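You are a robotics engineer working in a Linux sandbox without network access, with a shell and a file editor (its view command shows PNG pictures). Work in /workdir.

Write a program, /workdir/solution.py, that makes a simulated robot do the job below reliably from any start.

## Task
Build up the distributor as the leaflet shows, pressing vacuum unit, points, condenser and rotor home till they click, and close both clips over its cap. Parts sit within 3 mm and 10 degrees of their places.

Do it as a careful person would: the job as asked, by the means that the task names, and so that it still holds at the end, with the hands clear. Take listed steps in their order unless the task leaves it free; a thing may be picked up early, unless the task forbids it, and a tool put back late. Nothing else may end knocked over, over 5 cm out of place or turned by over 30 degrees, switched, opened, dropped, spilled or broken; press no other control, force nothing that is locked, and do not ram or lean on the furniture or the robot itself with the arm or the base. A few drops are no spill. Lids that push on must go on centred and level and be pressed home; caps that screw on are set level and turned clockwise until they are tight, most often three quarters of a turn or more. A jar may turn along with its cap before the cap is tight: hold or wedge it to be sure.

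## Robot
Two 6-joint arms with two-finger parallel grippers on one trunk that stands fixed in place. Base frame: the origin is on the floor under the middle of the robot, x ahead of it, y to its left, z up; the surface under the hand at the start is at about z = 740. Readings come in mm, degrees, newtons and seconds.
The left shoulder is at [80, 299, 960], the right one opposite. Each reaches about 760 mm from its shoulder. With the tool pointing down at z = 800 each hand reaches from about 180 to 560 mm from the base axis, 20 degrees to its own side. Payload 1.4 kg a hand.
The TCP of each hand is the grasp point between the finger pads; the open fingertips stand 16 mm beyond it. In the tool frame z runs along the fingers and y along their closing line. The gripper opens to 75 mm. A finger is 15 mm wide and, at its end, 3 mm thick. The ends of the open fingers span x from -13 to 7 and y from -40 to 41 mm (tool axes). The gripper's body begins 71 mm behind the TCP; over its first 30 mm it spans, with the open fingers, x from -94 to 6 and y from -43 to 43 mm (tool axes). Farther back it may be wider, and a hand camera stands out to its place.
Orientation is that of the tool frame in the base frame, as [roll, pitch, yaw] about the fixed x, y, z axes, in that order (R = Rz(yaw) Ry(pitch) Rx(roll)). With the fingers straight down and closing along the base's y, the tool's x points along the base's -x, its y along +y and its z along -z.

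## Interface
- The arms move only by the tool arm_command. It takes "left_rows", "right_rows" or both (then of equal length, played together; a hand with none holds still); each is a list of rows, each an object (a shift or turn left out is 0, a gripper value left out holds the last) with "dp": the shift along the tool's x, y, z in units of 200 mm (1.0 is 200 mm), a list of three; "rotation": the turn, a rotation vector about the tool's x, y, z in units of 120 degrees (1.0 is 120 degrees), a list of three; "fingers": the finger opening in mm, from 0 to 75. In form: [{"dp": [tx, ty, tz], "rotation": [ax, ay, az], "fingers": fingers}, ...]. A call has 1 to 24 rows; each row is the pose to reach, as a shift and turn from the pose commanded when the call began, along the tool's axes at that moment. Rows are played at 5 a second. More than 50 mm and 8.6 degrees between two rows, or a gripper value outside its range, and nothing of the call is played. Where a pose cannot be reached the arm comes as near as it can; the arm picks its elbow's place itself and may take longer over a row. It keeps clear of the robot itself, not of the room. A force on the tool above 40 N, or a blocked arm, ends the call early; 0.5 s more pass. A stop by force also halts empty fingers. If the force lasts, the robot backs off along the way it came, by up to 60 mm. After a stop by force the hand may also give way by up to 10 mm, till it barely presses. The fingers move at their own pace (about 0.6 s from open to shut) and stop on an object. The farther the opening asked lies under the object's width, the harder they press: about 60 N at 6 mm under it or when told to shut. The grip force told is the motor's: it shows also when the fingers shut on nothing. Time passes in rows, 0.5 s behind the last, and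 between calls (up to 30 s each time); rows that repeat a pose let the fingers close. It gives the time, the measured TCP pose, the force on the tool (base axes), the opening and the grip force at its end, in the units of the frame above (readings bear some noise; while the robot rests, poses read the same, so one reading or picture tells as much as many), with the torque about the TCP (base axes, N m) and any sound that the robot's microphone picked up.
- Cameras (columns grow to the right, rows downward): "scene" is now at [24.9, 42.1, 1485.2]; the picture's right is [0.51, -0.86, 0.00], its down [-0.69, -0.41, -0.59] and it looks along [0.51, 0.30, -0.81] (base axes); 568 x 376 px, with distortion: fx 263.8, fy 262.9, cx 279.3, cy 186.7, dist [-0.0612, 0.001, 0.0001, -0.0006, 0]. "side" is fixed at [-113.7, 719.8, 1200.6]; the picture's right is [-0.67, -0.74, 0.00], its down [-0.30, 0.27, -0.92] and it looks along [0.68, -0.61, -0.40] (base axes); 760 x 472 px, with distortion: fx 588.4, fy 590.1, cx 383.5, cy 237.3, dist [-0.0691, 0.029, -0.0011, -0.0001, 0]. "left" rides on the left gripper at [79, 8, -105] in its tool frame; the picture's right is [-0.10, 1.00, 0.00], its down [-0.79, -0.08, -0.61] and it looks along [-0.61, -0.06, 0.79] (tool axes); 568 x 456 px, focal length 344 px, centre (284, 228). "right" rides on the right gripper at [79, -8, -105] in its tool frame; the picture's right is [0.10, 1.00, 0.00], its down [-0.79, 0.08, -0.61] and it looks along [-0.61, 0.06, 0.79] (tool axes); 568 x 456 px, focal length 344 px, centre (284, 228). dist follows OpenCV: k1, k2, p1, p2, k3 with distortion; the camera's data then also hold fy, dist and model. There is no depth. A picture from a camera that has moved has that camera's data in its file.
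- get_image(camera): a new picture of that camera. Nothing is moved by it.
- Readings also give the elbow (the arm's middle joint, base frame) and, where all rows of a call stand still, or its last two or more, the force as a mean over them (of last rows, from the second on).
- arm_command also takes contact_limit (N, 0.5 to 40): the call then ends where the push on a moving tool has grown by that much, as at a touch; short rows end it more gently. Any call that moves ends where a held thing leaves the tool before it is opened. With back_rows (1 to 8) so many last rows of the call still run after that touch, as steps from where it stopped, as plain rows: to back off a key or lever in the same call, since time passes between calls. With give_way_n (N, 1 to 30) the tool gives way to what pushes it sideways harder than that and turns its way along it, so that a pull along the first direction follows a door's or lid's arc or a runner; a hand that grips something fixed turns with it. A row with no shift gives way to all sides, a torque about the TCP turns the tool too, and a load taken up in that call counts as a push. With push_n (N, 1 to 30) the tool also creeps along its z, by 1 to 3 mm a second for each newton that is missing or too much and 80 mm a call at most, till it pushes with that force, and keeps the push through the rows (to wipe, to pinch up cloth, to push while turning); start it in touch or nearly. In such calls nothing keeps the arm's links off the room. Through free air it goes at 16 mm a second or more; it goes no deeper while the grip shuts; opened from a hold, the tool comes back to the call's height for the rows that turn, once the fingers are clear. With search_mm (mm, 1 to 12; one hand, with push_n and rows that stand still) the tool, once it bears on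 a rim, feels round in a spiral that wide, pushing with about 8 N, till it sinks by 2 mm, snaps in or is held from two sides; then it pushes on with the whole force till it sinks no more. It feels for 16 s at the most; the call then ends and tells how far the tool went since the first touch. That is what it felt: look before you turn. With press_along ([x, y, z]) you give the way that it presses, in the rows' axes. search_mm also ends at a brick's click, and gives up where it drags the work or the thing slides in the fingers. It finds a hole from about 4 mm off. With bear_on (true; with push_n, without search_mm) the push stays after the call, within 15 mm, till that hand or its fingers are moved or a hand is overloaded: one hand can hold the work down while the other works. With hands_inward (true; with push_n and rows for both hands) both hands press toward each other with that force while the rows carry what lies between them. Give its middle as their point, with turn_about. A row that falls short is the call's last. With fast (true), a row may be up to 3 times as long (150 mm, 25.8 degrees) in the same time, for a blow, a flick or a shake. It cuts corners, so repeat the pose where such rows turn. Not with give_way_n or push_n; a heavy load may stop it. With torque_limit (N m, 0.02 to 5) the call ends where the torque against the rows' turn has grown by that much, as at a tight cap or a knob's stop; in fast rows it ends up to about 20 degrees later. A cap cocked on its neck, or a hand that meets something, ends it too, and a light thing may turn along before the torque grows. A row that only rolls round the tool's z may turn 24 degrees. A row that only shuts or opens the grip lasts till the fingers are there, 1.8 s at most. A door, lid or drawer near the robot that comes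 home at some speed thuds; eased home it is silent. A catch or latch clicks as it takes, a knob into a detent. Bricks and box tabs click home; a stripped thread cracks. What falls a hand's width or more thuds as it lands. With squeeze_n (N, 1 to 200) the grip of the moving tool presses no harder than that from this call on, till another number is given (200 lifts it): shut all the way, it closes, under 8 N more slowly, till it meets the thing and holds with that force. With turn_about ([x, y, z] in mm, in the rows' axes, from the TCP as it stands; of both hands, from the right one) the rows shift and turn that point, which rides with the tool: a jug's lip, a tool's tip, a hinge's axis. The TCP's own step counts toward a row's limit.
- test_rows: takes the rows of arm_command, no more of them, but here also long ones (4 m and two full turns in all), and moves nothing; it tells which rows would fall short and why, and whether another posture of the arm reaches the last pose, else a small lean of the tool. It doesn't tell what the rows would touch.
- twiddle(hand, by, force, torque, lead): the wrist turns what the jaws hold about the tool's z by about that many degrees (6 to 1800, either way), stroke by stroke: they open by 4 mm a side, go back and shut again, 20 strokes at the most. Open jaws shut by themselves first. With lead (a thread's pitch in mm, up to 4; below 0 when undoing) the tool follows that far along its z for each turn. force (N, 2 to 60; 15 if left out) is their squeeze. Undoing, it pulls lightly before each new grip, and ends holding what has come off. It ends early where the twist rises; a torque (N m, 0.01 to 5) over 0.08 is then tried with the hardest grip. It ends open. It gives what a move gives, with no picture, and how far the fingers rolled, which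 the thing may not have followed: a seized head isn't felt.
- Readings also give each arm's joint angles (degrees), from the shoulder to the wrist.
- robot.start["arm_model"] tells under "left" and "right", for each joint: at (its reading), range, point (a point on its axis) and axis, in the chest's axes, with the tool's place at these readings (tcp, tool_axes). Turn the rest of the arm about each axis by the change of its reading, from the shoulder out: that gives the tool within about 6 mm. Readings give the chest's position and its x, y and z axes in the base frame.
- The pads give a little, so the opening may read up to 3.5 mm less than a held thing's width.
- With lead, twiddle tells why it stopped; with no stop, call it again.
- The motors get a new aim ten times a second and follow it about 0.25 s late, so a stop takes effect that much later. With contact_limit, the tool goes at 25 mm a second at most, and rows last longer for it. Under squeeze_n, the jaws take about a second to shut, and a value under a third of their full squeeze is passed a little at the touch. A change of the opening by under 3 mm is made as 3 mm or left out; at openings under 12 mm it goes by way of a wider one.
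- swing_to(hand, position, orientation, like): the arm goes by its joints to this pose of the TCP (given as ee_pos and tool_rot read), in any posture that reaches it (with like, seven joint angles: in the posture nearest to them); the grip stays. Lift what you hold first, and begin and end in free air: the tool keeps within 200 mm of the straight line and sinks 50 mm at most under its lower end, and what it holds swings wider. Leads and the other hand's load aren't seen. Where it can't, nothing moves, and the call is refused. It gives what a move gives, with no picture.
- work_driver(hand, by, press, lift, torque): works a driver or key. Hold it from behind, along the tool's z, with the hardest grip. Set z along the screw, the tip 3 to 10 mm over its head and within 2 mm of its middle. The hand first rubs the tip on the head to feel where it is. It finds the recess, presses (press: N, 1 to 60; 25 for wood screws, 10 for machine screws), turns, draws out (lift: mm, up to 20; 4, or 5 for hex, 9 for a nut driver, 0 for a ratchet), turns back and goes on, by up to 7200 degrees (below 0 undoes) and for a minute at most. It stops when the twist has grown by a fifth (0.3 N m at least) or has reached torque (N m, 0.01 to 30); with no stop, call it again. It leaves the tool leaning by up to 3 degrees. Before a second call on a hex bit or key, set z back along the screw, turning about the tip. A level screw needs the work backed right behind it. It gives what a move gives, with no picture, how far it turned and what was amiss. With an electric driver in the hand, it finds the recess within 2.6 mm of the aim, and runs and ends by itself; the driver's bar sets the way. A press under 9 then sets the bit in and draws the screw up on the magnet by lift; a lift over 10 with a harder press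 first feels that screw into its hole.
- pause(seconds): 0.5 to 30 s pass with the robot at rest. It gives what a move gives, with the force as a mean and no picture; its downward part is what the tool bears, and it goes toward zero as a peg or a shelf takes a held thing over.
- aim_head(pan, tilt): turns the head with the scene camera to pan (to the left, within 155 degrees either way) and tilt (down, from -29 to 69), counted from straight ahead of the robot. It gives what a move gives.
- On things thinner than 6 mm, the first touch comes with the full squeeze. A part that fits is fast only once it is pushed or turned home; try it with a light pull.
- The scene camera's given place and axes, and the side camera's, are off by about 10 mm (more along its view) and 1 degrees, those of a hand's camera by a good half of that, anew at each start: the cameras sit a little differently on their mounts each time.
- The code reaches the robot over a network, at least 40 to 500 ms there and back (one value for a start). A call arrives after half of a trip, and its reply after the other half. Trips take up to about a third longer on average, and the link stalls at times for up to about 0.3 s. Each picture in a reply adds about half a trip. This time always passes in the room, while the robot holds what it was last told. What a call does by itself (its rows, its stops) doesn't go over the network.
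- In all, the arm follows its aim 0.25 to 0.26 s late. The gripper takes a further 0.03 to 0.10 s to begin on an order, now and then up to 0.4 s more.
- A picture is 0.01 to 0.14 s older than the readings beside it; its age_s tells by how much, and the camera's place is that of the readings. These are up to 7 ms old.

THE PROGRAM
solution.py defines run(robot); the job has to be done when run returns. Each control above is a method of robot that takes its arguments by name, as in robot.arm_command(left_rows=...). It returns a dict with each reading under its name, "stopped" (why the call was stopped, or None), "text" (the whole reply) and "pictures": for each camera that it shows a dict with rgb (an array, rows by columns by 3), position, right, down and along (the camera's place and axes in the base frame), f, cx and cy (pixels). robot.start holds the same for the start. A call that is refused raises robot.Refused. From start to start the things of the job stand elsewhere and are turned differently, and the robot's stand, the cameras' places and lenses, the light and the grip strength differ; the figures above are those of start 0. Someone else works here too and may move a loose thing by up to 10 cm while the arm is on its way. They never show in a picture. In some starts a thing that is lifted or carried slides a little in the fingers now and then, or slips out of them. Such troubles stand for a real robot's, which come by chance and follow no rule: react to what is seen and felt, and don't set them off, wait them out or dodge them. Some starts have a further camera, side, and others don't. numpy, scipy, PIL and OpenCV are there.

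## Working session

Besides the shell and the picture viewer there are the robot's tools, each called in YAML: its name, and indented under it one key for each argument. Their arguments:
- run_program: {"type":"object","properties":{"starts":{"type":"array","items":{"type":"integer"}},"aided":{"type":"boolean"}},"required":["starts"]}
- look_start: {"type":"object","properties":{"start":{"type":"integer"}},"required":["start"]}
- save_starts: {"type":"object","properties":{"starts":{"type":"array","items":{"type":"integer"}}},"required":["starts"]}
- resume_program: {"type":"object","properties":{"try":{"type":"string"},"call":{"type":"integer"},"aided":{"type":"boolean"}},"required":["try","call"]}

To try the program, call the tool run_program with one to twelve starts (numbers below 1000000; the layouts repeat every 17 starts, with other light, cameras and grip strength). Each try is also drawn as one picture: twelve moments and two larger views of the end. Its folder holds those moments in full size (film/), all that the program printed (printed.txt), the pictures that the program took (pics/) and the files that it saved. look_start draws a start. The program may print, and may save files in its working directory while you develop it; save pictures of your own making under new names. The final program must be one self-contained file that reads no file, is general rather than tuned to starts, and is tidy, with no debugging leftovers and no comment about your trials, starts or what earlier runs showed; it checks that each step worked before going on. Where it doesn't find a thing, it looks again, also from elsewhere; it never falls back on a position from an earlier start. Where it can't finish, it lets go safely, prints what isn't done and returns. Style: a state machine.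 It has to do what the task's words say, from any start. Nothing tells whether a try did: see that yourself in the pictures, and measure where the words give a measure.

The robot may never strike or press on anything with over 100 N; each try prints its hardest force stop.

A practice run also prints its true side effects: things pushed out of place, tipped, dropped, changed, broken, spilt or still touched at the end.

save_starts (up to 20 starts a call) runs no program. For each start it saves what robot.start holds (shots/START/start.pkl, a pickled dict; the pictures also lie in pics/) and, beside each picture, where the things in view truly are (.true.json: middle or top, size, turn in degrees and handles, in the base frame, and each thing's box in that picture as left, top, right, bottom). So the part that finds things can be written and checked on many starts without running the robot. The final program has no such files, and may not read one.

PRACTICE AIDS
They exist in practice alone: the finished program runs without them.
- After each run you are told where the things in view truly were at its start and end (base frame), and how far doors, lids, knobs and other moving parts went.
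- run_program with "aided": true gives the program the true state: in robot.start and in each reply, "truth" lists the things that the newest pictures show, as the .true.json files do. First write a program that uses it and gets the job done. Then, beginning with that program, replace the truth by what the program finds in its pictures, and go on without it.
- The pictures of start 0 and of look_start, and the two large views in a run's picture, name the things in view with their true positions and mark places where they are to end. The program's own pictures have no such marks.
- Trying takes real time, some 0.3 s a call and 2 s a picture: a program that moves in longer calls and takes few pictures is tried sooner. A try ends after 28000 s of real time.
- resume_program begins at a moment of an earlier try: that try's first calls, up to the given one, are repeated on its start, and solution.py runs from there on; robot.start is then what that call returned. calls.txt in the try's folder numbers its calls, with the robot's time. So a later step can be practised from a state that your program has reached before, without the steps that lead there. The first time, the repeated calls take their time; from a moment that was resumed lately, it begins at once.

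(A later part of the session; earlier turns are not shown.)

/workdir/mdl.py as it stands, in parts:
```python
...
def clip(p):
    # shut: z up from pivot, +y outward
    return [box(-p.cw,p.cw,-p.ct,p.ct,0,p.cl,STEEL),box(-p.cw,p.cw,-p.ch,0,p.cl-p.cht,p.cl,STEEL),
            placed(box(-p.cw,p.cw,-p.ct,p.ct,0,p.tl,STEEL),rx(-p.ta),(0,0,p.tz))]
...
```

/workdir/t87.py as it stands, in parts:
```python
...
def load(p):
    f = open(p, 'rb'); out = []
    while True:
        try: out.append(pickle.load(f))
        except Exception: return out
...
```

View /workdir/chk_b.png

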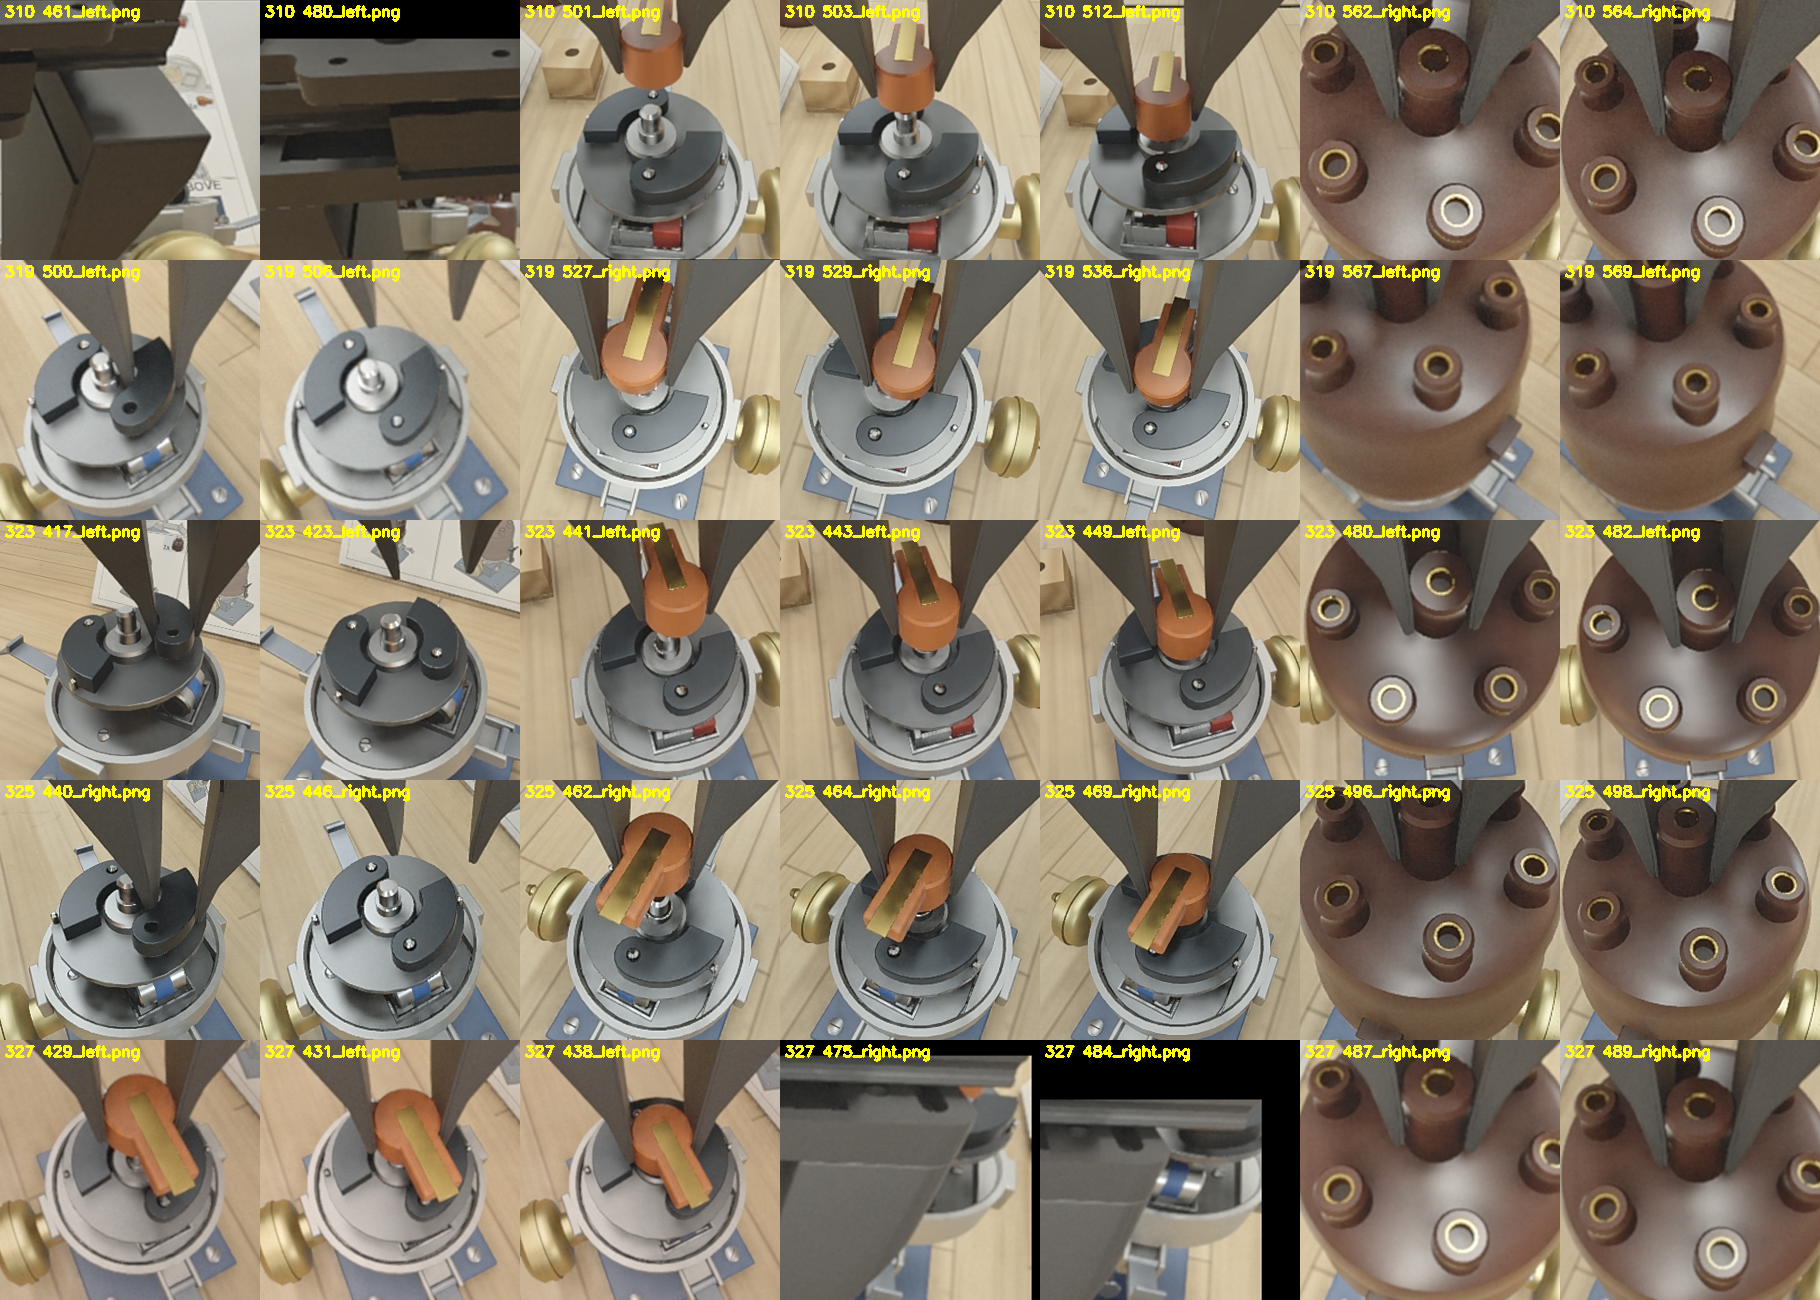

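```bash
cd /workdir && cat > t92.py <<'EOF'
import glob, json, sys, numpy as np, cv2
rows = []
for s, P in [(319, (463, 95, 828)), (327, (463, 45, 828))]:
    P = np.array(P, float); c_ = []
    for f in sorted(glob.glob(f'runs/083_start{s}/pics/*_[lr]*.png')):
        n = int(f.split('/')[-1][:3])
        j = json.load(open(f[:-3] + 'json')); v = P - j['position']; c = np.array([v @ j['right'], v @ j['down'], v @ j['along']]); u = c[:2] / c[2] * 344 + [284, 228]
        if 0 < c[2] < 260 and 60 < u[0] < 508 and 40 < u[1] < 416 and 190 < n < 420: c_.append((f, u, c))
    ims = []
    for f, u, c in [c_[i] for i in np.linspace(0, len(c_) - 1, 14).astype(int)]:
        im = cv2.imread(f); h = 55 * 344 / c[2]; S = 260; z = S / 2 / h
        im = cv2.warpAffine(im, np.array([[-z, 0, S / 2 + z * u[0]], [0, -z, S / 2 + z * u[1]]]), (S, S), flags=cv2.INTER_CUBIC)
        im = np.clip(255 * (im / 255.) ** .75, 0, 255).astype(np.uint8)
        cv2.putText(im, f'{s} ' + f.split('/')[-1], (4, 16), 0, .5, (0, 255, 255), 2); ims.append(im)
    rows += [np.hstack(ims[:7]), np.hstack(ims[7:])]
cv2.imwrite('chk_b.png', np.vstack(rows))
EOF
python t92.py; awk '{print $4}' runs/083_start319/calls.txt | sort | uniq -c; grep -n swing_to runs/083_start319/calls.txt | tr '\n' ';'; cat runs/083_start319/printed.txt
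```

```text
    443 arm_command
    109 get_image
     18 swing_to
1:1 1.1 s swing_to;2:2 2.7 s swing_to;3:3 3.7 s swing_to;18:18 50.7 s swing_to;30:30 106.5 s swing_to;76:76 211.7 s swing_to;112:112 300.3 s swing_to;146:146 371.1 s swing_to;190:190 468.9 s swing_to;270:270 641.1 s swing_to;326:326 776.5 s swing_to;393:393 922.4 s swing_to;425:425 995.1 s swing_to;457:457 1063.6 s swing_to;495:495 1152.3 s swing_to;546:546 1272.9 s swing_to;565:565 1325.3 s swing_to;567:567 1331.8 s swing_to;Setback: the weight is no longer where it was
The distributor is built up and both clips are closed.
```

View /workdir/chk_b.png

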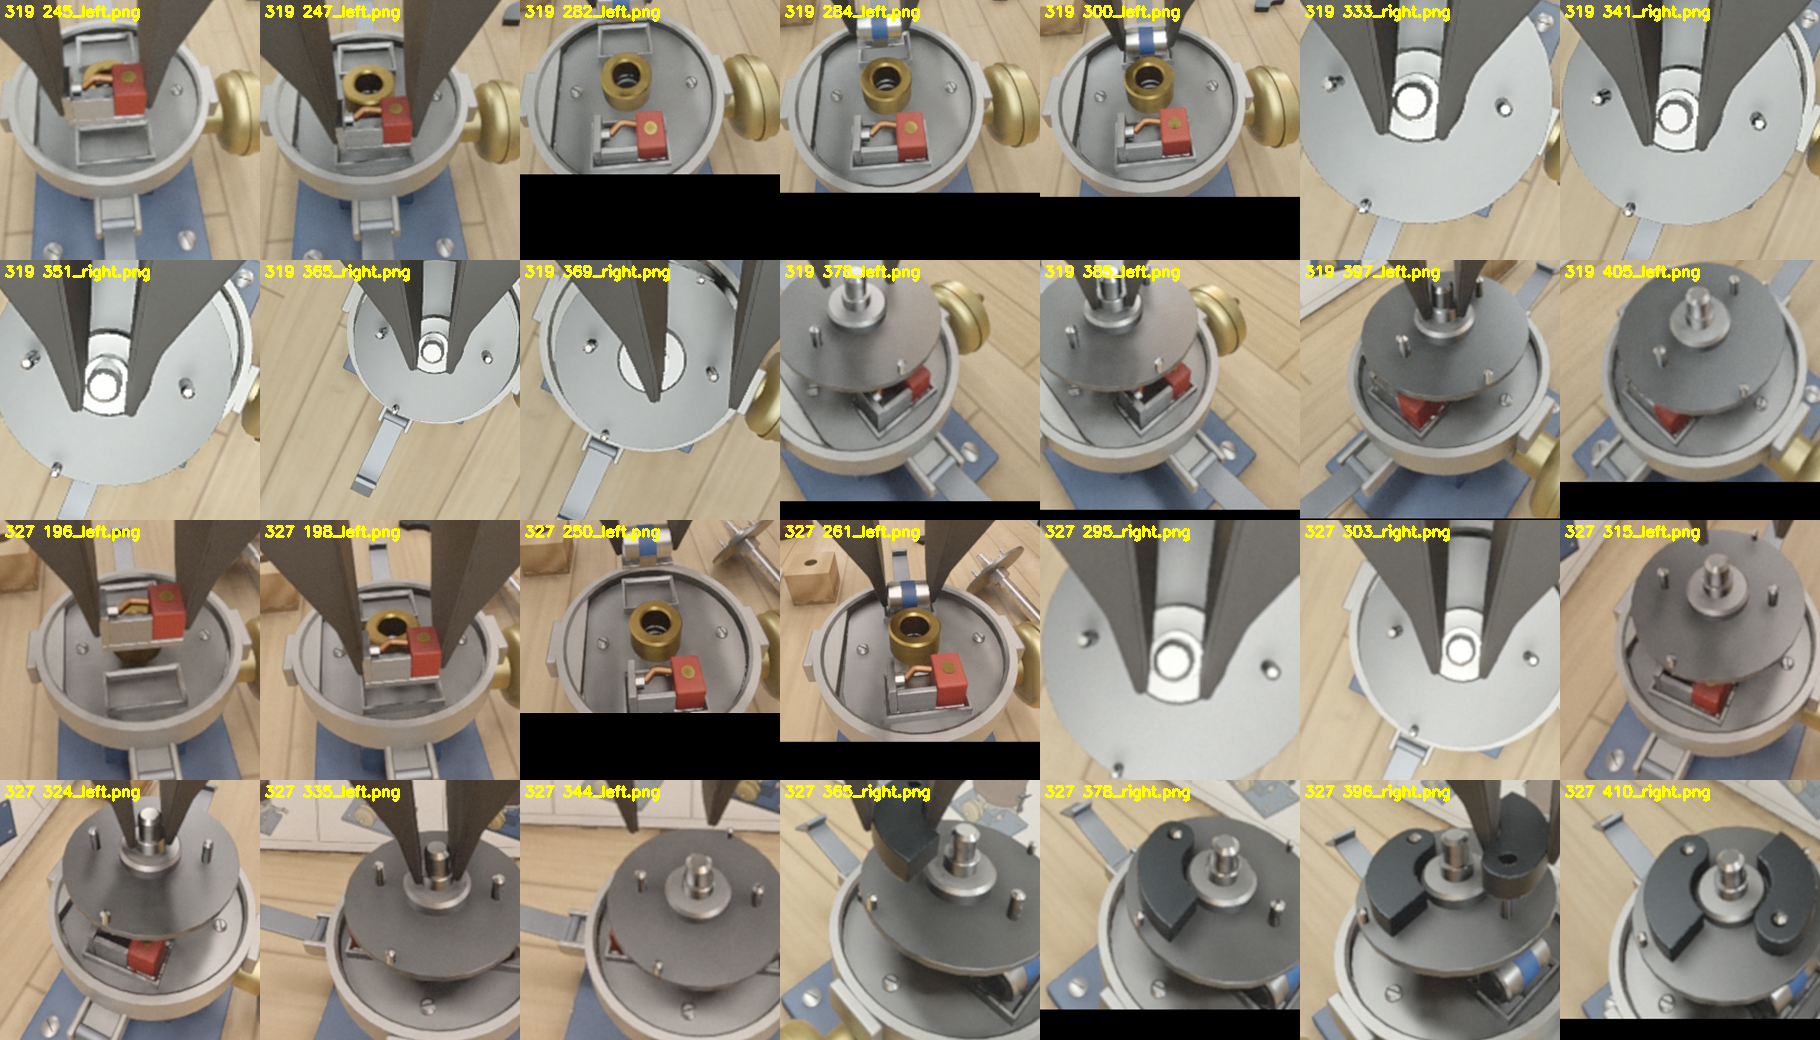

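View /workdir/runs/083_start319/film.png

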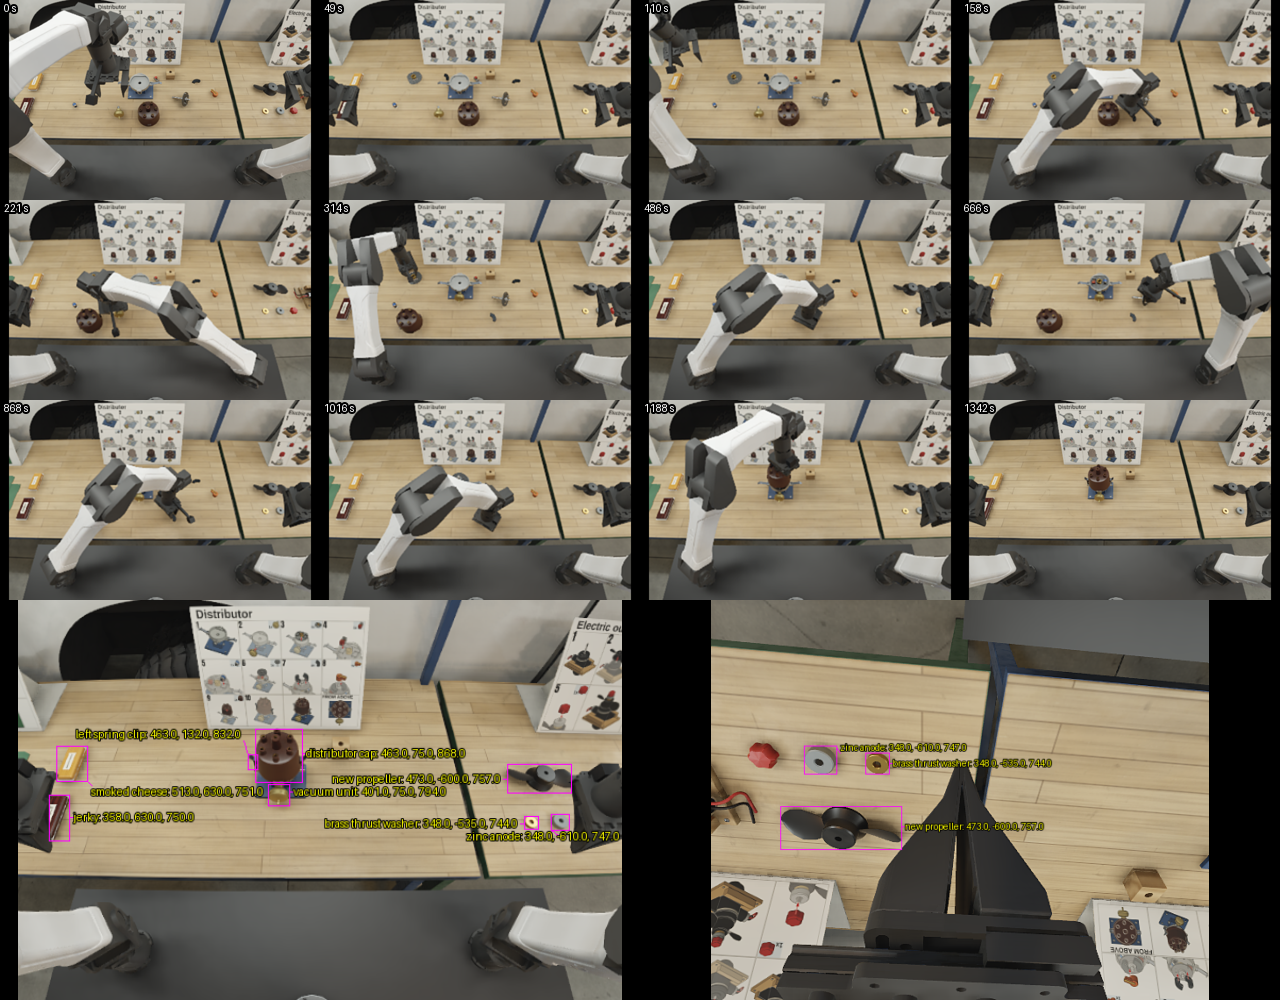

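```bash
cd /workdir && cmp solution.py runs/083_start329/solution.py && echo same && python -m py_compile solution.py && grep -n "^import\|^from" solution.py; grep -n -i "open(\|pickle\|truth\|imread\|imwrite\|np.load\|TODO\|debug\|trial" solution.py; grep -n "print(" solution.py; sed -n 1,16p solution.py; python -m pyflakes solution.py 2>/dev/null
```

```text
same
7:import contextlib
8:import functools
9:import itertools
10:import math
12:import cv2
13:import numpy as np
14:from scipy.spatial import cKDTree
15:from scipy.spatial.transform import Rotation
1870:    def seat_is_open(self):
1878:        if not self.seat_is_open():
2614:        print("The distributor is built up and both clips are closed.")
2619:        print(f"Setback: {setback}")
2656:        print("Not done:", ", ".join(left + ["clip"] * len(self.open_clips)))
"""Builds up the distributor: vacuum unit, plate, points, condenser, shaft, weights, rotor, cap and clips.

The hand cameras find the things by fitting meshes to their pictures. The same fits tell how the arms err, so
that each part can be guided into its seat by sight. The state machine of the job is at the end of the file.
"""

import contextlib
import functools
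import itertools
import math

import cv2
import numpy as np
from scipy.spatial import cKDTree
from scipy.spatial.transform import Rotation
```

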